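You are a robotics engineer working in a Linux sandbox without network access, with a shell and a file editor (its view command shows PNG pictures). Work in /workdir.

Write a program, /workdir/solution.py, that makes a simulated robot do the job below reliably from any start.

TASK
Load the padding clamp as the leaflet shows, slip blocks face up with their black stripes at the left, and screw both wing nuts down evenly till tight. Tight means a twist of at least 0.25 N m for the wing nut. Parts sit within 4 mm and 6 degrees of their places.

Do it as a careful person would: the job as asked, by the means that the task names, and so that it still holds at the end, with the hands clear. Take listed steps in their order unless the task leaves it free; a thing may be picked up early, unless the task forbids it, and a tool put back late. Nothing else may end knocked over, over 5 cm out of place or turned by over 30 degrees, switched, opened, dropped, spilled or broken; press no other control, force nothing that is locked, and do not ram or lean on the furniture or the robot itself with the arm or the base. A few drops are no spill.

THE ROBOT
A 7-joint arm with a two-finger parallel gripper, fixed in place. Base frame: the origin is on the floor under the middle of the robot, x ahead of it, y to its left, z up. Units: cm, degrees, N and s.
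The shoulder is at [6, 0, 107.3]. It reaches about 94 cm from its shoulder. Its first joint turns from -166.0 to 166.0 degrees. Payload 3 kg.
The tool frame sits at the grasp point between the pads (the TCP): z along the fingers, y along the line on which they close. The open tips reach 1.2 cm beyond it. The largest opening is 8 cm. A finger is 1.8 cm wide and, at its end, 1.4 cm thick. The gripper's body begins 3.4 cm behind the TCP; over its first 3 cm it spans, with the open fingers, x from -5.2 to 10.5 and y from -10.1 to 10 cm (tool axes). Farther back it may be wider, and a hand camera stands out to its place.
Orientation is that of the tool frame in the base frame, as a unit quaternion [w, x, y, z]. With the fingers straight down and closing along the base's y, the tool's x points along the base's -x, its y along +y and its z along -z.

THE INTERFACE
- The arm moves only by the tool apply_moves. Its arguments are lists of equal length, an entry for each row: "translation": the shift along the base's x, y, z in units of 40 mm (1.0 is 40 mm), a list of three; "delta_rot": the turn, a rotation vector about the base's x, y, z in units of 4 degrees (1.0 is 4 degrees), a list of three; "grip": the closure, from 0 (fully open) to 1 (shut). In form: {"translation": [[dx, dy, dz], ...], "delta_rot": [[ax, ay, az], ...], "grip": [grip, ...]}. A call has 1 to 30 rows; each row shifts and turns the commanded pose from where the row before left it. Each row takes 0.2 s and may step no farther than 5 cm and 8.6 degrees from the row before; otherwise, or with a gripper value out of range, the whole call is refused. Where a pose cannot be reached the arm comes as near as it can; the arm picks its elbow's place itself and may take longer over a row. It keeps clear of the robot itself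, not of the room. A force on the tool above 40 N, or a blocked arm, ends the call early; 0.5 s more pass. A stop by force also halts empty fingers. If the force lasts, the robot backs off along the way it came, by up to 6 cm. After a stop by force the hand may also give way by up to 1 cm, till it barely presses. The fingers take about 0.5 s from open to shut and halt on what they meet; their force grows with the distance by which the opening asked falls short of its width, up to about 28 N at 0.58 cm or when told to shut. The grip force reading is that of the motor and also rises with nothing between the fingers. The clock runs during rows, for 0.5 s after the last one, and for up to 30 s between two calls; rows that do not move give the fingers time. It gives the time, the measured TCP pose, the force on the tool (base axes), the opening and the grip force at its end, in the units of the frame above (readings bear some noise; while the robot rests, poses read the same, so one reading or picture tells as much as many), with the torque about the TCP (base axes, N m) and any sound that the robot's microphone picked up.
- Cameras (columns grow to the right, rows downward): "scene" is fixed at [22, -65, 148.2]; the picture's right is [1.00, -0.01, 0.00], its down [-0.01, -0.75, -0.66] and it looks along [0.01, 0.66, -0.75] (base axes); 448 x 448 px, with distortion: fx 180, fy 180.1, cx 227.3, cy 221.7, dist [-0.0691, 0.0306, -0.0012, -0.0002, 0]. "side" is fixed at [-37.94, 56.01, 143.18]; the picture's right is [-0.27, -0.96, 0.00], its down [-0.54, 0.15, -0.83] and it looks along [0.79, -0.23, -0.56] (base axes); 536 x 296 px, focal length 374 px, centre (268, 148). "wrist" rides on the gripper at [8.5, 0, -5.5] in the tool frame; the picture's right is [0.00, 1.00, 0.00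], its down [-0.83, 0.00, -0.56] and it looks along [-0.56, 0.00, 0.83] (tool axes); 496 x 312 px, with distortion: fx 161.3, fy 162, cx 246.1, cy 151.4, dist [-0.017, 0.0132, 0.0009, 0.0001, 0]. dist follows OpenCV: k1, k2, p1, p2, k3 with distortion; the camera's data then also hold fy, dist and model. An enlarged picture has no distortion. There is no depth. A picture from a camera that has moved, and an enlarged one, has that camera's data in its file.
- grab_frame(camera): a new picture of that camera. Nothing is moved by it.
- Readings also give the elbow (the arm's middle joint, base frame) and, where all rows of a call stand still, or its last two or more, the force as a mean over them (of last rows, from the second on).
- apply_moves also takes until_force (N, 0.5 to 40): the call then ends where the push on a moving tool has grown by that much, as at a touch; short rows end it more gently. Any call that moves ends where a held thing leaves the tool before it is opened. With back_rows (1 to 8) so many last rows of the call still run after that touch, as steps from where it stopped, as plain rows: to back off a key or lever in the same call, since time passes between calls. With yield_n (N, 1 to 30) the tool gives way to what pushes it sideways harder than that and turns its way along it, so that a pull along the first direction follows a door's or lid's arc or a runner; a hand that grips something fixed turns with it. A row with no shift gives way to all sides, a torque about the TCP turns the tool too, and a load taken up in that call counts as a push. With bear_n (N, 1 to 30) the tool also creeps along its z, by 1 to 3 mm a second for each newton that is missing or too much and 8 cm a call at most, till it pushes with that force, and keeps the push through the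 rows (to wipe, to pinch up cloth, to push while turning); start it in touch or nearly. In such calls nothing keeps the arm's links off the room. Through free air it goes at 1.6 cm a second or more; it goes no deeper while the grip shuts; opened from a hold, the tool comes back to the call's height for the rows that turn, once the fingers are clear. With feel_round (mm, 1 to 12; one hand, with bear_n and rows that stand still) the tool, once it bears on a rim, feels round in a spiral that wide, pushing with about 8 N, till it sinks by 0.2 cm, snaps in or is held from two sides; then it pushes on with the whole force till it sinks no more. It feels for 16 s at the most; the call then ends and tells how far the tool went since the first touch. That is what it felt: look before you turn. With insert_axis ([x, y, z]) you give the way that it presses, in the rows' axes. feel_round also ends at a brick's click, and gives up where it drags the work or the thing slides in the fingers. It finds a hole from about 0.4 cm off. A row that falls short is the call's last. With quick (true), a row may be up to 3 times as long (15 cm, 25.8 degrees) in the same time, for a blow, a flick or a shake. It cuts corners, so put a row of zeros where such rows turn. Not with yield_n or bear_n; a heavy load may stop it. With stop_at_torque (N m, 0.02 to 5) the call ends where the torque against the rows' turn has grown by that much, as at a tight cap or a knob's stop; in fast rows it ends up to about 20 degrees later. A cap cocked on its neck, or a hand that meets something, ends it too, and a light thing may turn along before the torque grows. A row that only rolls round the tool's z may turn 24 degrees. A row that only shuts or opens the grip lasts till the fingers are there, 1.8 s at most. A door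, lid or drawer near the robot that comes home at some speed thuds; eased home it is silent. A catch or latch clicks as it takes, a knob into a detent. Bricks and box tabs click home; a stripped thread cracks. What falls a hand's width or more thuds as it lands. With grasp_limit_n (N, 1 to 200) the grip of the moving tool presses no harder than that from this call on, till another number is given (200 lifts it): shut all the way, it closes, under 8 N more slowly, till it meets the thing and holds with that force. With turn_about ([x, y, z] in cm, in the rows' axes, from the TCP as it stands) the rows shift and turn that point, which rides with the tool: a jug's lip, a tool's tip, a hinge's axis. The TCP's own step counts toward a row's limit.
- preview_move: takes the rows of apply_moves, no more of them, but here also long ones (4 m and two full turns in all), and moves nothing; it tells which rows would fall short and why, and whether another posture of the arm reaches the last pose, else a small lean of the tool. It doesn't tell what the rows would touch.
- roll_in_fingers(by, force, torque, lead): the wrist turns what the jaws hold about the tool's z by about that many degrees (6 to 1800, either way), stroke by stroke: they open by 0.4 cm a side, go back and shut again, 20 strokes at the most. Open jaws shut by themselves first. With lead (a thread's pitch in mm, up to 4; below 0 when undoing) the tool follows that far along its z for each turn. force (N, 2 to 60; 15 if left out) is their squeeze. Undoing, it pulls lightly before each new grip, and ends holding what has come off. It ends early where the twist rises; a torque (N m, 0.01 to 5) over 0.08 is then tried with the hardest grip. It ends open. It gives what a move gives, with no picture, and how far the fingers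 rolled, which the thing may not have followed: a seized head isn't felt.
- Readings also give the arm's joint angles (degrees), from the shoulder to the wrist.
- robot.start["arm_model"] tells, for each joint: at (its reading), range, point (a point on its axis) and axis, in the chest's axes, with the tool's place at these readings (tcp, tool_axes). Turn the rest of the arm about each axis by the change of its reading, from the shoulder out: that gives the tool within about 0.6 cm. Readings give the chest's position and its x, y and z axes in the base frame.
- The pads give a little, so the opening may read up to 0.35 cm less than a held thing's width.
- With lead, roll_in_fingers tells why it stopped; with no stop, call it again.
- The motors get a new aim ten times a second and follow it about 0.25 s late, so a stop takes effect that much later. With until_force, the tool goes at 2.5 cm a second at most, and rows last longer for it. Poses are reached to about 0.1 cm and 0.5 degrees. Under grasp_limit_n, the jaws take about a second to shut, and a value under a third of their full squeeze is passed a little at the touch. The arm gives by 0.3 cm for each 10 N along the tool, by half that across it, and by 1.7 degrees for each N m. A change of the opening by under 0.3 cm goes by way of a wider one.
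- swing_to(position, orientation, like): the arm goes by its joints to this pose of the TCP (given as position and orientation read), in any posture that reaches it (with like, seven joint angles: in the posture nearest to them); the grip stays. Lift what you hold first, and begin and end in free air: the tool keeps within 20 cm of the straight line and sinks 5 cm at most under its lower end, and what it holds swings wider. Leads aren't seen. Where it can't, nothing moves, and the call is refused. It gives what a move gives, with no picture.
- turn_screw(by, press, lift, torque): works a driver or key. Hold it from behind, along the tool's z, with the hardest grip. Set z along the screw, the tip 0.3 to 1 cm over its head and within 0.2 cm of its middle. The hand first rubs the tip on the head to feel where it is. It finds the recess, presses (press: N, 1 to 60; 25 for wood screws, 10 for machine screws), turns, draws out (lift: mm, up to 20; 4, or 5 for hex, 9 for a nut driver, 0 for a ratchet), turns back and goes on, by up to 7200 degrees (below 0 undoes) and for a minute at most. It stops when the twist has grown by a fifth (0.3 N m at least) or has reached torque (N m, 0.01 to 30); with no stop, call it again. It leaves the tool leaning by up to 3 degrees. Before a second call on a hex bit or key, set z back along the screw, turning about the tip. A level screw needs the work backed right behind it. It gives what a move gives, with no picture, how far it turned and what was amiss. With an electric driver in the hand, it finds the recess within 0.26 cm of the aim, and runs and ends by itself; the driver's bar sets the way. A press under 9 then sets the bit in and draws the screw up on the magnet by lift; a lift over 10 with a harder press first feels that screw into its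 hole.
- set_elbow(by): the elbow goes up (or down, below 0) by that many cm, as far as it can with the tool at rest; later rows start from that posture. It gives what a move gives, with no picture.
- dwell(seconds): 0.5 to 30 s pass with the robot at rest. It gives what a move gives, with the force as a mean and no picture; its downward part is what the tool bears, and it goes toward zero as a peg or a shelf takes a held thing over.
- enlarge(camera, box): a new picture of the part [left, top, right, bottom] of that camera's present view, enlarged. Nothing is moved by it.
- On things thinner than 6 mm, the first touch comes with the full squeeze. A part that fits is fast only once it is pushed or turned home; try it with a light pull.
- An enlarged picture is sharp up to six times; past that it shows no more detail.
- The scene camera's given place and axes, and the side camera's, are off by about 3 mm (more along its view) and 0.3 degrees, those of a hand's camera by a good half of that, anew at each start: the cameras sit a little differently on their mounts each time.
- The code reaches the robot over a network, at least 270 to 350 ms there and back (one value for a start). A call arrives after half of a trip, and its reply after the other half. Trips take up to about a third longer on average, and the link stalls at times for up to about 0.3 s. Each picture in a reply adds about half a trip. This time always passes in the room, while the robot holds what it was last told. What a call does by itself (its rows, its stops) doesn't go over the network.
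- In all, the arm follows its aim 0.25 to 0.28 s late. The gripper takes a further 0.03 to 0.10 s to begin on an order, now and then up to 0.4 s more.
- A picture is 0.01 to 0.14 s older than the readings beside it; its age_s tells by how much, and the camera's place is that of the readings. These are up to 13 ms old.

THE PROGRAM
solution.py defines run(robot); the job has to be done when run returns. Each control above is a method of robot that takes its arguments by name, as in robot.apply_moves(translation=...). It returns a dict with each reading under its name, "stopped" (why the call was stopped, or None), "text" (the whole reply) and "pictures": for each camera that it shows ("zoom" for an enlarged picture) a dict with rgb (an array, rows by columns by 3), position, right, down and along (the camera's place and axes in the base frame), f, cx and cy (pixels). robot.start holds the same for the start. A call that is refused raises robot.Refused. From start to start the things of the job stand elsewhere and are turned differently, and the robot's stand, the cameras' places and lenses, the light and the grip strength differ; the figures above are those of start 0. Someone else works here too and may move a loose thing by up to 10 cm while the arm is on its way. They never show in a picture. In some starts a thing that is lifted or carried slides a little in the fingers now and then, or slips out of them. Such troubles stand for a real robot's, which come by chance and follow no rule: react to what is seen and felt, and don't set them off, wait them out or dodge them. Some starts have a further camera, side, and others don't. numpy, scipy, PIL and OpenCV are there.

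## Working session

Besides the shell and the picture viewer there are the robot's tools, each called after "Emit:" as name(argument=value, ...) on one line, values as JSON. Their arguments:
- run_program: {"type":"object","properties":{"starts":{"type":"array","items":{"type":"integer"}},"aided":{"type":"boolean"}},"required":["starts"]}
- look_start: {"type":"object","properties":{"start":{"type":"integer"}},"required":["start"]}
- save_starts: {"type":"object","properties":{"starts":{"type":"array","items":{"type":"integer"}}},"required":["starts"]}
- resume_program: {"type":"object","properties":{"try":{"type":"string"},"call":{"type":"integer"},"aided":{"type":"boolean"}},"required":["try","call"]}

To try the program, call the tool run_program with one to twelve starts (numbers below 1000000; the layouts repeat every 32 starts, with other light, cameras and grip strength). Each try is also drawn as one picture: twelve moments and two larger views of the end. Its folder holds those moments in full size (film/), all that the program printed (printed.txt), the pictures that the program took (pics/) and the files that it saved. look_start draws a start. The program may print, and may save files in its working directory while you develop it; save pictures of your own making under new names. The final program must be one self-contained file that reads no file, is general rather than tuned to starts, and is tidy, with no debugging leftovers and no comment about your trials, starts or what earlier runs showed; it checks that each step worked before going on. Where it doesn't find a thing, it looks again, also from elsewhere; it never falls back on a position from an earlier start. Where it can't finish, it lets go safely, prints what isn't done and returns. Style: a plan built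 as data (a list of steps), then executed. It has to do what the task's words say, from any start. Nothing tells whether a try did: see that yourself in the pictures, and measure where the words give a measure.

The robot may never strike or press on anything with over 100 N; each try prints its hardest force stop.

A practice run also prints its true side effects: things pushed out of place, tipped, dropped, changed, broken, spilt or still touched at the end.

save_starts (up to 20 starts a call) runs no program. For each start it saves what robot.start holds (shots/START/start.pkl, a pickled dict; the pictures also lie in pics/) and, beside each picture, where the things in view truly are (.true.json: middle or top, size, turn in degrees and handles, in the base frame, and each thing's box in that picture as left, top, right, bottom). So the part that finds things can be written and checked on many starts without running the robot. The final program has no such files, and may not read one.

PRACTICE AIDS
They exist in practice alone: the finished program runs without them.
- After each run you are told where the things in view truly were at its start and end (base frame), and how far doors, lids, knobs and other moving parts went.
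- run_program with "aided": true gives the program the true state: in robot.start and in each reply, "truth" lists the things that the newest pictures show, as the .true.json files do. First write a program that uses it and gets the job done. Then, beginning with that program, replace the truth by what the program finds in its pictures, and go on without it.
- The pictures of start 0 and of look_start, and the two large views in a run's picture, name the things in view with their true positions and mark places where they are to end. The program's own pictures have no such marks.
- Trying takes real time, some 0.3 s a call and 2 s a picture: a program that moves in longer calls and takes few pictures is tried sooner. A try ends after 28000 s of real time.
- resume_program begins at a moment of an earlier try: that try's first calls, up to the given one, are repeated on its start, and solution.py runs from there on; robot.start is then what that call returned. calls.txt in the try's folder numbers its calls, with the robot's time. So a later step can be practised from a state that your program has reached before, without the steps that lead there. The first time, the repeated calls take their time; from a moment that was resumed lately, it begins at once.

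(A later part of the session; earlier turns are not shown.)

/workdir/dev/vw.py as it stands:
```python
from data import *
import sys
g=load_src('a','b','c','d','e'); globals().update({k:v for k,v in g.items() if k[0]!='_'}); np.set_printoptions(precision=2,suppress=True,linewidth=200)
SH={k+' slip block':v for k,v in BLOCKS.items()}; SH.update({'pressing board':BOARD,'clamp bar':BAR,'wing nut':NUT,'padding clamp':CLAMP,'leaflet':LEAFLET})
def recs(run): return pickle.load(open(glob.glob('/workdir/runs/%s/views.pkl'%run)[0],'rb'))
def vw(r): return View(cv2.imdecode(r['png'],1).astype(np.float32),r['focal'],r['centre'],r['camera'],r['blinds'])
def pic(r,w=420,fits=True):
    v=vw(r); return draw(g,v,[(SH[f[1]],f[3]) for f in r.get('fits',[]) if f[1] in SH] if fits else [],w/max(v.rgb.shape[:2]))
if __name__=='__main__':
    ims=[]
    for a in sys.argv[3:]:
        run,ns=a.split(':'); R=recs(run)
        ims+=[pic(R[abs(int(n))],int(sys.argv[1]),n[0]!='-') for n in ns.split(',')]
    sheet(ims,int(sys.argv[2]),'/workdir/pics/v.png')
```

```bash
cd /workdir && ls && ls dev src && md5sum solution.py && wc -l solution.py src/*.py && cp -r src dev/src_v3 && cp solution.py dev/solution_v3_clean.py && ls runs/057_start70273 runs/057_start70273/pics | head -80 && cat runs/057_start70273/printed.txt
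```

```text
__pycache__
dev
m1.png
pics
runs
shots
solution.py
src
start0
dev:
build.sh
cal.pkl
chk.py
collect.py
common.py
data.py
e.py
ed.py
hand.py
hook.py
lay.pkl
lay.py
lg.sh
lib0.py
lib1.py
m1.png
m2.png
m3.png
meas.py
mont.py
mv.py
nutres.pkl
nutres2.pkl
nutres3.pkl
nuts.pkl
obs.pkl
par.py
pp.sh
raw.sh
res.py
sheet.py
sheet_a.png
sheet_b.png
sheet_c.png
short.py
slip.py
snag.py
solution_v2_clean.py
spy.py
src_v1
src_v2
state.py
t1.py
t10.py
t11.py
t12.py
t13.py
t14.py
t15.py
t16.py
t17.py
t18.py
t19.py
t2.py
t20.py
t21.py
t22.py
t23.py
t24.py
t25.py
t26.py
t27.py
t28.py
t29.py
t3.py
t30.py
t31.py
t32.py
t33.py
t34.py
t35.py
t4.py
t5.py
t6.py
t7.py
t8.py
t9.py
tab.py
tab.txt
tr.sh
tri.py
v1.py
v2.py
v3.py
vw.py
x1.py
x2.py
x3.py
x4.py
x5.py

src:
a_geometry.py
b_things.py
c_vision.py
d_planning.py
e_arm.py
f_job.py
fafe309c69f4820e7c1df150fcff7bca  solution.py
  1358 solution.py
   113 src/a_geometry.py
   125 src/b_things.py
   249 src/c_vision.py
   307 src/d_planning.py
   108 src/e_arm.py
   456 src/f_job.py
  2716 total
runs/057_start70273:
calls.txt
film
film.png
pics
printed.txt
solution.py

runs/057_start70273/pics:
000_scene.json
000_scene.png
000_side.json
000_side.png
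000_wrist.json
000_wrist.png
002_zoom.json
002_zoom.png
005_zoom.json
005_zoom.png
007_zoom.json
007_zoom.png
010_zoom.json
010_zoom.png
012_zoom.json
012_zoom.png
015_zoom.json
015_zoom.png
017_zoom.json
017_zoom.png
022_zoom.json
022_zoom.png
023_zoom.json
023_zoom.png
024_zoom.json
024_zoom.png
026_zoom.json
026_zoom.png
027_zoom.json
027_zoom.png
031_zoom.json
031_zoom.png
032_zoom.json
032_zoom.png
033_zoom.json
033_zoom.png
038_zoom.json
038_zoom.png
039_zoom.json
039_zoom.png
044_zoom.json
044_zoom.png
047_zoom.json
047_zoom.png
051_zoom.json
051_zoom.png
054_zoom.json
054_zoom.png
060_zoom.json
060_zoom.png
064_zoom.json
064_zoom.png
065_zoom.json
065_zoom.png
066_zoom.json
066_zoom.png
068_zoom.json
068_zoom.png
069_zoom.json
069_zoom.png
073_zoom.json
073_zoom.png
074_zoom.json
074_zoom.png
075_zoom.json
075_zoom.png
079_zoom.json
079_zoom.png
080_zoom.json
080_zoom.png
082_zoom.json
Trouble: the yellow slip block is not in sight
Trouble: the yellow slip block is not in sight
Trouble: the yellow slip block is not in sight
Trouble: the yellow slip block is not in sight
Trouble: the yellow slip block is not in sight
Trouble: the yellow slip block is not in sight
Trouble: the yellow slip block is not in sight
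Trouble: the yellow slip block is not in sight
Not done: find the parts; lay in the yellow slip block; lay in the pink slip block; lay in the white slip block; lay in the green slip block; lay on the pressing board; put the clamp bar over the studs; start the right wing nut; start the left wing nut; screw both wing nuts down evenly till tight; try both wing nuts once more; take the hand away
```

```bash
cd /workdir && cat dev/t25.py dev/build.sh dev/ed.py; cat runs/057_start70273/calls.txt | head -80
```

```text
from vw import *
import json
def run_views(run,origin):
    d='/workdir/runs/%s/'%run
    fs=sorted(glob.glob(d+'pics/*_zoom.png')); calls=[int(l.split()[0]) for l in open(d+'calls.txt') if 'enlarge' in l]
    out={}
    for c,f in zip(calls,fs):
        j=json.load(open(f[:-3]+'json')); T=camT(j)
        out[c]=View(cv2.imread(f)[...,::-1].astype(np.float32).copy(),j['f'],np.array([j['cx'],j['cy']])-.5,inv(origin)@T,NOTHING)
    return out
if __name__=='__main__':
    O=frame(36.93,41.17,76,-45); V=run_views('048_start19474',O); c=moved(inv(O),[24.4,61.3,76.8]); print(c)
    ims=[]
    for n,v in V.items():
        if n<216: continue
        p=v.pixels(c[None])[0]/v.rgb.shape[1::-1]; size=v.rgb.shape[1]/v.focal*norm(c-v.eye)
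        if size<15 and np.all(abs(p-.5)<.3):
            G=frame(*c[:2]); r=[best_fit(v,s,G@matrix(s.twins),ON_TABLE,.9) for s in [NUT,*FALLEN_NUTS]]
            print(n,v.eye,[ (round(q,2),pose_of(T)[[0,1,3]]) for T,q in r])
            k=int(np.argmax([q for _,q in r])); 
            if len(ims)<8: ims.append(draw(g,v,[([NUT,*FALLEN_NUTS][k],r[k][0])],400/max(v.rgb.shape[:2])))
    sheet(ims,4,'/workdir/pics/fail_b.png')
#!/bin/bash
cd /workdir; cat src/*.py > solution.py; for f in "$@"; do cat dev/$f.py >> solution.py; done; python -c "import ast;ast.parse(open('/workdir/solution.py').read())"
def sub(p, a, b):
    p='/workdir/src/'+p; s=open(p).read(); assert s.count(a)==1,(p,a,s.count(a)); open(p,'w').write(s.replace(a,b))
def between(p, a, b, new):
    p='/workdir/src/'+p; s=open(p).read(); i=s.index(a); j=s.index(b,i) if b else len(s); open(p,'w').write(s[:i]+new+s[j:])
1 2.9 s apply_moves
2 3.3 s enlarge
3 14.1 s apply_moves
4 14.5 s enlarge
5 18.6 s apply_moves
6 18.9 s enlarge
7 23.9 s apply_moves
8 24.3 s enlarge
9 28.5 s apply_moves
10 28.8 s enlarge
11 33.6 s apply_moves
12 34.0 s enlarge
13 38.6 s apply_moves
14 39.0 s enlarge
15 50.8 s apply_moves
16 52.8 s swing_to
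17 53.2 s enlarge
18 55.5 s enlarge
19 62.8 s enlarge
20 63.8 s enlarge
21 65.7 s enlarge
22 71.0 s apply_moves
23 72.7 s swing_to
24 73.0 s enlarge
25 75.9 s enlarge
26 78.4 s enlarge
27 84.0 s apply_moves
28 85.4 s swing_to
29 85.8 s enlarge
30 89.5 s enlarge
31 93.8 s apply_moves
32 95.4 s swing_to
33 95.8 s enlarge
34 101.8 s apply_moves
35 102.2 s enlarge
36 108.7 s apply_moves
37 110.5 s swing_to
38 110.8 s enlarge
39 116.4 s apply_moves
40 116.8 s enlarge
41 120.5 s apply_moves
42 121.7 s apply_moves
43 122.9 s apply_moves
44 127.2 s apply_moves
45 127.6 s enlarge
46 131.4 s apply_moves
47 133.1 s swing_to
48 133.4 s enlarge
49 135.6 s enlarge
50 141.8 s enlarge
51 142.7 s enlarge
52 144.6 s enlarge
53 149.9 s apply_moves
54 151.7 s swing_to
55 152.0 s enlarge
56 156.3 s enlarge
57 158.9 s enlarge
58 164.3 s apply_moves
59 165.7 s swing_to
60 166.1 s enlarge
61 168.5 s enlarge
62 171.4 s enlarge
63 175.6 s apply_moves
64 177.3 s swing_to
65 177.7 s enlarge
66 179.1 s enlarge
67 184.6 s apply_moves
68 184.9 s enlarge
69 191.3 s apply_moves
70 193.1 s swing_to
71 193.4 s enlarge
72 196.1 s enlarge
73 199.4 s apply_moves
74 199.8 s enlarge
75 204.2 s apply_moves
76 205.5 s apply_moves
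77 206.8 s apply_moves
78 211.1 s apply_moves
79 211.5 s enlarge
80 215.3 s apply_moves
```

```bash
cd /workdir && cat src/a_geometry.py src/b_things.py src/c_vision.py
```

```text
"""Load the padding clamp and screw both wing nuts down.

Lengths are in cm and angles in degrees. A pose is [x, y, z, yaw, pitch, roll].
Bench frame: origin on the table under the clamp's middle, x to the right, y to the back, z up.
Hand frame: origin at the TCP, z up towards the wrist, y along the jaws, the camera at -x.
A box is the 4 x 4 matrix that maps the cube from -1 to 1 onto it.
"""
from contextlib import suppress
from dataclasses import dataclass, field, replace
from functools import cache
from itertools import islice, product

import cv2
import numpy as np
from numpy.linalg import inv, norm
from scipy.ndimage import gaussian_filter1d
from scipy.spatial.transform import Rotation


class Trouble(Exception):
    """Something did not go as planned."""


# ---------------------------------------------------------------- geometry

def pose(x=0.0, y=0.0, z=0.0, yaw=0.0, pitch=0.0, roll=0.0):
    return np.array([x, y, z, yaw, pitch, roll], float)


def wrap(angle, near=0.0, period=360.0):
    return (angle - near + period / 2) % period - period / 2 + near


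def matrix(poses):
    poses = np.asarray(poses, float)
    flat = poses.reshape(-1, 6)
    frames = np.tile(np.eye(4), (len(flat), 1, 1))
    frames[:, :3, :3] = Rotation.from_euler('ZYX', flat[:, 3:], degrees=True).as_matrix()
    frames[:, :3, 3] = flat[:, :3]
    return frames.reshape(poses.shape[:-1] + (4, 4))


def frame(*values, **named):
    return matrix(pose(*values, **named))


def pose_of(frames, near=0.0):
    flat = frames.reshape(-1, 4, 4)
    turns = flat[:, :3, :3]
    angles = np.degrees([np.arctan2(turns[:, 1, 0], turns[:, 0, 0]),
                         np.arcsin(np.clip(-turns[:, 2, 0], -1, 1)),
                         np.arctan2(turns[:, 2, 1], turns[:, 2, 2])])
    angles[0] = wrap(angles[0], near)
    return np.c_[flat[:, :3, 3], angles.T].reshape(frames.shape[:-2] + (6,))


def moved(by, points):
    return np.asarray(points) @ by[:3, :3].T + by[:3, 3]


def unit(vectors):
    return vectors / np.maximum(norm(vectors, axis=-1, keepdims=True), 1e-9)


def dot(first, second):
    return np.sum(first * second, axis=-1)


def span(extent):
    """An interval, given by its ends or by its half width about zero."""
    return sorted(extent) if isinstance(extent, tuple) else (-extent, extent)


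def boxes(*extents):
    ends = np.array([[span(side) for side in extent] for extent in extents], float)
    result = np.tile(np.eye(4), (len(ends), 1, 1))
    result[:, :3, 3] = ends.mean(-1)
    result[:, range(3), range(3)] = np.diff(ends)[..., 0] / 2
    return result


def grown(solids, margin):
    result = solids.copy()
    result[..., :3, :3] *= 1 + margin / norm(solids[..., :3, :3], axis=-2, keepdims=True)
    return result


def corners(solids):
    return np.concatenate([moved(box, list(product((-1, 1), repeat=3))) for box in solids])


def gaps(first, second):
    """Separation of boxes, pair by pair, along their best separating axis."""
    one, other = (np.swapaxes(box[:, :3, :3], 1, 2) for box in (first, second))
    crossed = np.cross(one[:, :, None], other[:, None, :]).reshape(-1, 9, 3)
    axes = unit(np.concatenate([one, other, crossed], axis=1) + 1e-7)
    apart = np.abs(dot(axes, (first - second)[:, None, :3, 3]))
    for box in (first, second):
        apart -= np.abs(axes @ box[:, :3, :3]).sum(-1)
    return apart.max(-1)


def hidden(eye, points, solids):
    """Which points have one of the boxes between them and the eye."""
    blocked = np.zeros(len(points), bool)
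    targets = points + 0.12 * unit(eye - points)
    for inward in inv(solids):
        start = moved(inward, eye)
        way = moved(inward, targets) - start + 1e-9
        low, high = (-1 - start) / way, (1 - start) / way
        enter, leave = np.minimum(low, high).max(1), np.maximum(low, high).min(1)
        blocked |= (enter < leave) & (enter < 1) & (leave > 0)
    return blocked


# ---------------------------------------------------------------- the things

# Kinds of edge: against the background, bright to the left, a thin dark line, any change.
OUTLINE, STEP, LINE, CREASE = range(4)
TABLE_COLOUR = (190, 187, 190)
PAPER = {'yellow': (222, 222, 138), 'pink': (197, 159, 175),
         'white': (205, 209, 213), 'green': (162, 198, 160)}
LAYER = 1.6
GUIDE_TOP = 9.1
STUD_X, STUD_TOP = 9.8, 11.8
BAR_TOP = 6 * LAYER + 1.4
WING = [(0.8, 1.35), (1.35, 2.05), (1.95, 2.05), (2.07, 1.8), (2.07, 1.2), (1.45, 0.4), (1.0, 0.35)]
LEAFLET_FACE = frame(y=7.3, z=0.3, roll=60)


def edges(path, kind, radius=0.0, spacing=0.35):
    """Rows of point, tangent, kind and rounding radius along a path."""
    rows = []
    for start, end in zip(np.array(path[:-1], float), np.array(path[1:], float)):
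        count = max(1, round(norm(end - start) / spacing))
        rows += [[*(start + (end - start) * (i + 0.5) / count), *unit(end - start), kind, radius]
                 for i in range(count)]
    return np.array(rows)


def rectangle(x, y, z):
    (left, right), (front, back) = span(x), span(y)
    return [(left, front, z), (right, front, z), (right, back, z), (left, back, z), (left, front, z)]


def circle(x, radius, z):
    return [(x + radius * np.cos(a), radius * np.sin(a), z) for a in np.linspace(0, 2 * np.pi, 33)]


def outline(solids, radius=0.0):
    """Every edge of the boxes, both ways round; a view picks those that it sees as the outline."""
    sides = [(start, end) for start, end in product(product((-1, 1), repeat=3), repeat=2)
             if np.count_nonzero(np.subtract(start, end)) == 1]
    return np.concatenate([edges(moved(core, side), OUTLINE, radius)
                           for core, side in product(grown(solids, -radius), sides)])


@dataclass(eq=False)
class Shape:
    solids: np.ndarray
    edges: np.ndarray
    top: float = 0.0                            # height of the face that is seen from above
    paint: list = field(default_factory=list)   # that face as (polygon, colour), from the ground up
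    period: float = 180.0                       # the turn after which it looks the same
    twins: list = field(default_factory=list)   # poses that a coarse look does not tell apart


def slab_paint(x, y, colour):
    return [(rectangle(x + 0.9, y + 0.9, 0), TABLE_COLOUR), (rectangle(x, y, 0), colour)]


def slip_block(colour):
    solids, stripe = boxes((7, 2.7, (0, LAYER))), rectangle((-6.4, -5.2), 2.5, LAYER)
    marks = [outline(solids), edges(rectangle(7, 2.7, LAYER), STEP), edges(stripe[::-1], STEP, spacing=0.2)]
    marks += [edges([(-2, y, LAYER), (6.3, y, LAYER)], LINE) for y in (0.24, -0.86, -1.96)]
    paint = [(stripe, (50, 50, 50)),
             (rectangle((-4.15, 1.55), (1.55, 2.25), 0), np.multiply(colour, 0.7)),
             (rectangle((2.9, 6.4), (1.55, 2.25), 0), np.multiply(colour, (1, 0.75, 0.75)))]
    return Shape(solids, np.concatenate(marks), LAYER, slab_paint(7, 2.7, colour) + paint, 360.0,
                 [pose(), pose(-11.6, yaw=180)])


def plank(x, y, height, colour, holes=()):
    solids, rim = boxes((x, y, (0, height))), rectangle(x - 0.04, y - 0.04, height - 0.04)
    holes = [circle(place, 0.52, height) for place in holes]
    marks = [outline(solids, 0.12), edges(rim, CREASE), *(edges(hole, CREASE) for hole in holes)]
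    marks += [edges(end, CREASE, spacing=0.15) for end in (rim[1:3], rim[3:5])]
    paint = slab_paint(x, y, colour) + [(hole, (45, 35, 30)) for hole in holes]
    return Shape(solids, np.concatenate(marks), height, paint,
                 twins=[pose(slide, yaw=yaw) for slide, yaw in product((0, -1.1, 1.1), (0, -4, 4))])


def wing_edges(placed, profile, faces):
    return [edges(moved(placed, [(side * x, y, z) for x, z in profile]), CREASE, spacing=0.12)
            for side, y in product((-1, 1), faces)]


def wing_nut():
    rims = [edges(circle(0, 0.45, 1.15)[::-1], STEP), edges(circle(0, 0.86, 1.15), CREASE)]
    return Shape(boxes((0.9, 0.9, (0, 1.1)), (2.07, 0.2, (0.3, 2.05))),
                 np.concatenate(rims + wing_edges(np.eye(4), WING[:4], (-0.17, 0.17))))


def fallen_nut(tilt, lean):
    """A wing nut that has tipped over towards +y and has rolled about its own axis."""
    axle = frame(0, 0.15, 0.9 * np.sin(np.radians(tilt)), roll=-tilt) @ frame(z=-1.18)
    placed, axis = axle @ frame(yaw=lean), moved(axle, [(0, 0, 0), (0, 0, 1.18)])
    foot = [circle(0, 0.9, 0), circle(0, 0.45, 0)] if tilt > 90 else [circle(0, 0.9, 0)[18:31]]
    hub = [edges(moved(axle, rim), CREASE, spacing=0.1) for rim in (*foot, circle(0, 0.9, 1.18)[19:30])]
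    hub += [edges(flank, CREASE, 0.88, 0.12) for flank in (axis, axis[::-1])]
    return Shape(placed @ NUT.solids, np.concatenate(hub + wing_edges(placed, WING, [-0.17])), period=360.0)


def padding_clamp():
    base = boxes((12, 4.5, (0, LAYER)))
    walls = boxes(*[((side * 7.1, side * 7.42), 3.2, (LAYER, GUIDE_TOP)) for side in (-1, 1)],
                  *[((side * 5.6, side * 7.1), (lip * 2.87, lip * 3.22), (LAYER, GUIDE_TOP))
                    for side, lip in product((-1, 1), repeat=2)])
    studs = boxes(*[((x - 0.4, x + 0.4), 0.4, (LAYER, STUD_TOP)) for x in (-STUD_X, STUD_X)])
    return Shape(np.concatenate([base, walls, studs]), np.concatenate([outline(base, 0.28), outline(walls, 0.08)]),
                 LAYER, [(rectangle(13.5, 6, 0), TABLE_COLOUR), (rectangle(12, 4.5, 0), (62, 68, 76))],
                 twins=[pose(0, y, 0, yaw) for y, yaw in product(np.arange(-1.5, 2, 0.5), (0, -5, 5))])


def leaflet():
    card, foot = boxes((21, (0, 30.2), (-0.3, 0))), boxes((21, (7.4, 26.5), (0, 0.3)))
    rim, panel = rectangle(21, (0, 30.2), 0), rectangle((1.0, 19.3), (1.2, 8.05), 0)
    return Shape(np.concatenate([LEAFLET_FACE @ card, foot]),
                 np.concatenate([edges(moved(LEAFLET_FACE, rim), CREASE, spacing=0.8),
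                                 edges(moved(LEAFLET_FACE, panel[::-1]), STEP)]))


BLOCKS = {name: slip_block(colour) for name, colour in PAPER.items()}
BOARD = plank(7, 2.7, LAYER, (175, 143, 98))
BAR = plank(11.6, 1.4, 1.4, (122, 86, 60), (-STUD_X, STUD_X))
NUT, CLAMP, LEAFLET = wing_nut(), padding_clamp(), leaflet()
NUT_ON_WINGS = fallen_nut(128, 0)
FALLEN_NUTS = [NUT_ON_WINGS, fallen_nut(90, -18), fallen_nut(90, 18)]


# ---------------------------------------------------------------- seeing

# How far the pose of a thing may differ from the guess.
ON_TABLE, IN_JAWS, ANYHOW = pose(2, 2, 0, 15), pose(1, 0.1, 0.5, 1, 8, 1), pose(1, 1, 0.5, 8, 3, 1)


@dataclass(eq=False)
class View:
    """An enlarged picture of the hand camera."""
    rgb: np.ndarray
    focal: float
    centre: np.ndarray
    camera: np.ndarray   # the camera's frame: x right, y down, z ahead
    blinds: np.ndarray   # boxes that block the sight

    @property
    def eye(self):
        return self.camera[:3, 3]

    def pixels(self, points):
        local = moved(inv(self.camera), points)
        return local[..., :2] / np.maximum(local[..., 2:], 0.01) * self.focal + self.centre

    def colours(self, points):
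        return cv2.remap(self.rgb, self.pixels(points).astype(np.float32), None,
                         cv2.INTER_LINEAR, borderMode=cv2.BORDER_REPLICATE)

    def sees(self, points):
        pixels = self.pixels(points)
        framed = np.all((pixels > 2) & (pixels < np.subtract(self.rgb.shape[1::-1], 3)), axis=1)
        return framed & ~hidden(self.eye, points, self.blinds)


def tones(rgb):
    """Brightness and two hues, in which light and colour cast are mere offsets."""
    red, green, blue = np.moveaxis(np.log(np.asarray(rgb, np.float32) + 30), -1, 0)
    return np.stack([(red + green + blue) / 3, 3 * (red - green), 2 * (green - blue)], axis=-1)


def plan_of(view, middle, radius, scale):
    """The picture laid out level round `middle`: the points, which of them are in sight, and their tones."""
    ticks = np.arange(-radius, radius, 1 / scale)
    grid = np.stack([*np.meshgrid(ticks, ticks), np.zeros((len(ticks),) * 2)], axis=-1) + middle
    seen = view.sees(grid.reshape(-1, 3)).reshape(grid.shape[:2])
    return grid, seen, cv2.GaussianBlur(tones(view.colours(grid)), (0, 0), 0.8)


def peaks_of(scores, grid, yaws, least, apart):
    """The frames on the table with the highest scores."""
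    found = []
    while len(found) < 8 and scores.max() > least:
        turn, row, column = np.unravel_index(scores.argmax(), scores.shape)
        found.append(frame(*grid[row, column, :2], yaw=yaws[turn]))
        scores[:, norm(grid - grid[row, column], axis=-1) < apart] = 0
    return found


def search(view, shape, middle, radius, scale):
    """Where on the table the shape's paint matches the picture."""
    grid, seen, plan = plan_of(view, (*middle[:2], shape.top), radius, scale)
    plan += np.random.default_rng(0).normal(0, 0.03, plan.shape).astype(np.float32)
    half = int(norm(np.array(shape.paint[0][0])[:, :2], axis=1).max() * scale) + 1
    size, yaws = 2 * half + 1, np.arange(0, shape.period, 6)
    scores = []
    for yaw in yaws:
        canvas = np.full((4 * size, 4 * size, 4), (*shape.paint[0][1], 0), np.float32)
        for polygon, colour in shape.paint:
            ring = moved(frame(yaw=yaw), polygon)[:, :2] * 4 * scale + 2 * size - 0.5
            cv2.fillPoly(canvas, [np.int32(ring.round())], (*map(float, colour), 1.0))
        canvas = cv2.resize(canvas, (size, size), interpolation=cv2.INTER_AREA)
        pattern = cv2.GaussianBlur(tones(canvas[..., :3]), (0, 0), 0.8)
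        scores.append(cv2.matchTemplate(plan, pattern, cv2.TM_CCOEFF_NORMED, mask=np.uint8(canvas[..., 3] > 0.5)))
    inner = np.s_[half:-half, half:-half]
    scores = np.nan_to_num(scores) * seen[inner]
    return peaks_of(scores, grid[inner], yaws, max(0.3, scores.max() - 0.25), 0.35 * half / scale)


def specks(view, middle, radius):
    """Where small things lie on the table: edges of all directions, with plain ground round them."""
    scale = 5
    grid, seen, plan = plan_of(view, (*middle[:2], 1), radius, scale)
    along_y, along_x = np.gradient(plan[..., 0] * scale)
    xx, xy, yy = (cv2.GaussianBlur(term * seen, (0, 0), 0.9 * scale)
                  for term in (along_x ** 2, along_x * along_y, along_y ** 2))
    busy = np.sqrt(np.maximum((xx + yy) / 2 - np.hypot((xx - yy) / 2, xy), 0))
    ring = np.float32(abs(np.hypot(*np.mgrid[-22:23, -22:23]) / scale - 3.8) < 0.5)
    scores = (busy - 1.5 * cv2.filter2D(busy, -1, ring / ring.sum())) * seen
    return peaks_of(scores[None], grid, [0], 0.1, 2.5)


def visible_edges(view, shape, placed):
    """Edge points in sight, with the direction across each edge and its kind."""
    points = moved(placed, shape.edges[:, :3])
    across = unit(np.cross(points - view.eye, shape.edges[:, 3:6] @ placed[:3, :3].T))
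    points += shape.edges[:, 7:] * across
    kinds, solids = shape.edges[:, 6].astype(int), placed @ shape.solids
    beside = points + (0.03 + 0.45 * shape.edges[:, 7:]) * across
    masked = (kinds == OUTLINE) & hidden(view.eye, beside + 30 * unit(beside - view.eye), solids)
    keep = view.sees(points) & ~masked
    return points[keep], across[keep], kinds[keep]


def trace(view, shape, placed, reach):
    """Look for each edge within `reach` of where it should be.

    Gives the points, the directions across, the offsets found, their trust and a pixel's size there.
    """
    points, across, kinds = visible_edges(view, shape, placed)
    if len(points) < 10:
        raise Trouble('a thing is out of sight')
    pixel = 0.01 / norm(view.pixels(points + 0.01 * across) - view.pixels(points), axis=1)
    extent = max(2.5, reach / np.median(pixel))
    steps = np.arange(-round(2 * extent) - 5, round(2 * extent) + 6) / 2
    profile = view.colours(points[:, None] + (pixel[:, None] * steps)[..., None] * across[:, None])
    change = 2 * norm(gaussian_filter1d(profile, 1.6, axis=1, order=1), axis=2) / np.sqrt(3)
    fall = -2 * gaussian_filter1d(profile.max(2), 1.6, axis=1, order=1)
    dip = -3 * np.gradient(fall, axis=1)
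    strength = np.choose(kinds[:, None], [change, fall, dip, change])
    peaks = (strength >= np.roll(strength, 1, 1)) & (strength > np.roll(strength, -1, 1)) & (abs(steps) <= extent)
    rating = np.where(peaks, strength, 0) * (1 - 0.5 * (steps / extent) ** 2)
    index, best = np.arange(len(points)), rating.argmax(1)
    before, peak, after = (strength[index, np.clip(best + k, 0, len(steps) - 1)] for k in (-1, 0, 1))
    shift = np.clip((after - before) / (4 * np.maximum(2 * peak - before - after, 1e-6)), -0.5, 0.5)
    trust = np.clip((rating[index, best] - 2) / 6, 0, 1)
    return points, across, (steps[best] + shift) * pixel, trust, pixel


def levers(about, points, across):
    """How far each edge moves across itself for a small change of the pose of the frame `about`."""
    points, across = moved(inv(about), points), across @ about[:3, :3]
    return np.c_[across, np.radians(np.cross(points, across))[:, ::-1]]


def solve(rows, offsets, trust, pixel, freedom, drift, reach):
    """Robust step of the unknowns, whose total `drift` is expected to stay within about `freedom`."""
    stiffness = 1 / np.maximum(freedom, 1e-5) ** 2
    step = np.zeros(len(drift))
    for share in (1, 0.6, 0.4, 0.25, 0.15, 0.1, 0.1):
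        misfit = (offsets - rows @ step) / np.maximum(share * reach, pixel)
        weighted = rows.T * trust / (1 + misfit ** 2) ** 2 / (1.5 * pixel) ** 2
        step = np.linalg.solve(weighted @ rows + np.diag(stiffness), weighted @ offsets - stiffness * drift)
    return step


def narrowing(reach):
    return reach * np.array([1, 1, 0.6, 0.3, 0.15, 0, 0])


def agreement(view, shape, placed):
    """The share of the edges that lie where they should; the shape's ends count as much as its sides."""
    _, across, offsets, trust, pixel = trace(view, shape, placed, 0)
    met = trust * np.exp(-(offsets / np.maximum(1.5 * pixel, 0.06)) ** 2 / 2)
    weights = (across @ placed[:3, :2]) ** 2
    return np.sqrt(np.prod(met @ weights / (weights.sum(0) + 0.01)))


def fit(view, shape, placed, freedom, reach):
    """Draw a shape onto its edges in the picture: its frame and how well it agrees."""
    drift = np.zeros(6)
    for width in narrowing(reach):
        points, across, *found = trace(view, shape, placed, width)
        step = solve(levers(placed, points, across), *found, freedom, drift, width)
        placed, drift = placed @ matrix(step), drift + step
    return placed, agreement(view, shape, placed)


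def best_fit(view, shape, guesses, freedom, reach):
    best = np.eye(4), 0.0
    for guess in guesses:
        with suppress(Trouble):
            best = max(best, fit(view, shape, guess, freedom, reach), key=lambda result: result[1])
    return best


def promising(view, shape, guess):
    """The frames round the guess in which the shape's edges run most like the picture's."""
    pixel = moved(inv(view.camera), guess[:3, 3])[2] / view.focal
    slopes = np.dstack(np.gradient(cv2.GaussianBlur(view.rgb.mean(2), (0, 0), 0.05 / pixel))[::-1])
    slopes /= norm(slopes, axis=2, keepdims=True) + 20 * pixel
    shifts = np.array(list(product(*[np.arange(-2.4, 2.5, 0.2)] * 2, [0])))
    slides = view.pixels(moved(guess, shifts)) - view.pixels(guess[:3, 3])
    ranked = []
    for yaw in np.arange(0, shape.period, 9):
        turned = guess @ frame(yaw=yaw)
        points = moved(turned, shape.edges[:, :3])
        across = unit(np.cross(points - view.eye, shape.edges[:, 3:6] @ turned[:3, :3].T))
        on, beside = (view.pixels(points + (shape.edges[:, 7:] + step) * across) for step in (0, 0.01))
        met = cv2.remap(slopes, np.float32(on + slides[:, None]), None, cv2.INTER_NEAREST)
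        scores = np.mean(2 * dot(met, unit(beside - on)) ** 2 - dot(met, met), axis=1)
        ranked.append((scores.max(), *shifts[scores.argmax()], yaw))
    return [guess @ frame(*values) for _, *values in sorted(ranked)[-8:]]


def lies_bare(view, placed):
    """Whether there is plain ground round a small thing."""
    ring = moved(placed, circle(0, 3, 0))
    ring = ring[view.sees(ring)]
    return len(ring) > 8 and norm(tones(view.colours(ring[None]))[0].std(0)) < 0.38


def fit_nut(view, guess):
    """The frame of the wing nut near the guess, if there is one, and its shape there, if it has tipped over."""
    found, best, crisp = (None, None), 0.6, replace(view, rgb=2 * view.rgb)
    for fallen in (None, *FALLEN_NUTS):
        shape = fallen or NUT
        placed, agrees = best_fit(crisp, shape, promising(view, shape, guess), ON_TABLE, 0.9)
        if agrees > best and view.sees(moved(placed, shape.edges[:, :3])).mean() > 0.8:
            if not fallen and agrees > 0.78:
                return placed, None
            if lies_bare(view, placed):
                found, best = (placed, fallen), agrees
    return found


def offset(shape, one, other):
    """How far apart the shape's corners lie in two placings."""
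    return norm(moved(one - other, corners(shape.solids)), axis=1).max()


def hue(view, points):
    points = points[view.sees(points)]
    if not len(points):
        raise Trouble('a thing is out of sight')
    return np.median(tones(view.colours(points[None]))[0, :, 1:], axis=0)


def spread(box):
    """Points over the top of a box."""
    return moved(box, list(product(np.linspace(-0.9, 0.9, 15), np.linspace(-0.8, 0.8, 7), [1])))


def calibrate(views, clamp, guess):
    """Fit the clamp and the error of the camera's mount to views from all round."""
    guesses = [best_fit(view, clamp, guess @ matrix(clamp.twins), ON_TABLE, 0.6)[0] for view in views]
    placed = max(guesses, key=lambda tried: sum(agreement(view, clamp, tried) for view in views))
    freedom = np.r_[ON_TABLE, pose(0.15, 0.15, 0.25, 0.1, 0.1, 0.1)]
    mount, drift = np.eye(4), np.zeros(12)
    for width in narrowing(0.7):
        data = []
        for view in views:
            points, across, *found = trace(view, clamp, placed, width)
            data.append([np.c_[levers(placed, points, across), -levers(view.camera, points, across)], *found])
        step = solve(*map(np.concatenate, zip(*data)), freedom, drift, width)
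        placed, mount, drift = placed @ matrix(step[:6]), mount @ matrix(step[6:]), drift + step
        for view in views:
            view.camera = view.camera @ matrix(step[6:])
    return placed, mount, np.median([agreement(view, clamp, placed) for view in views])
```

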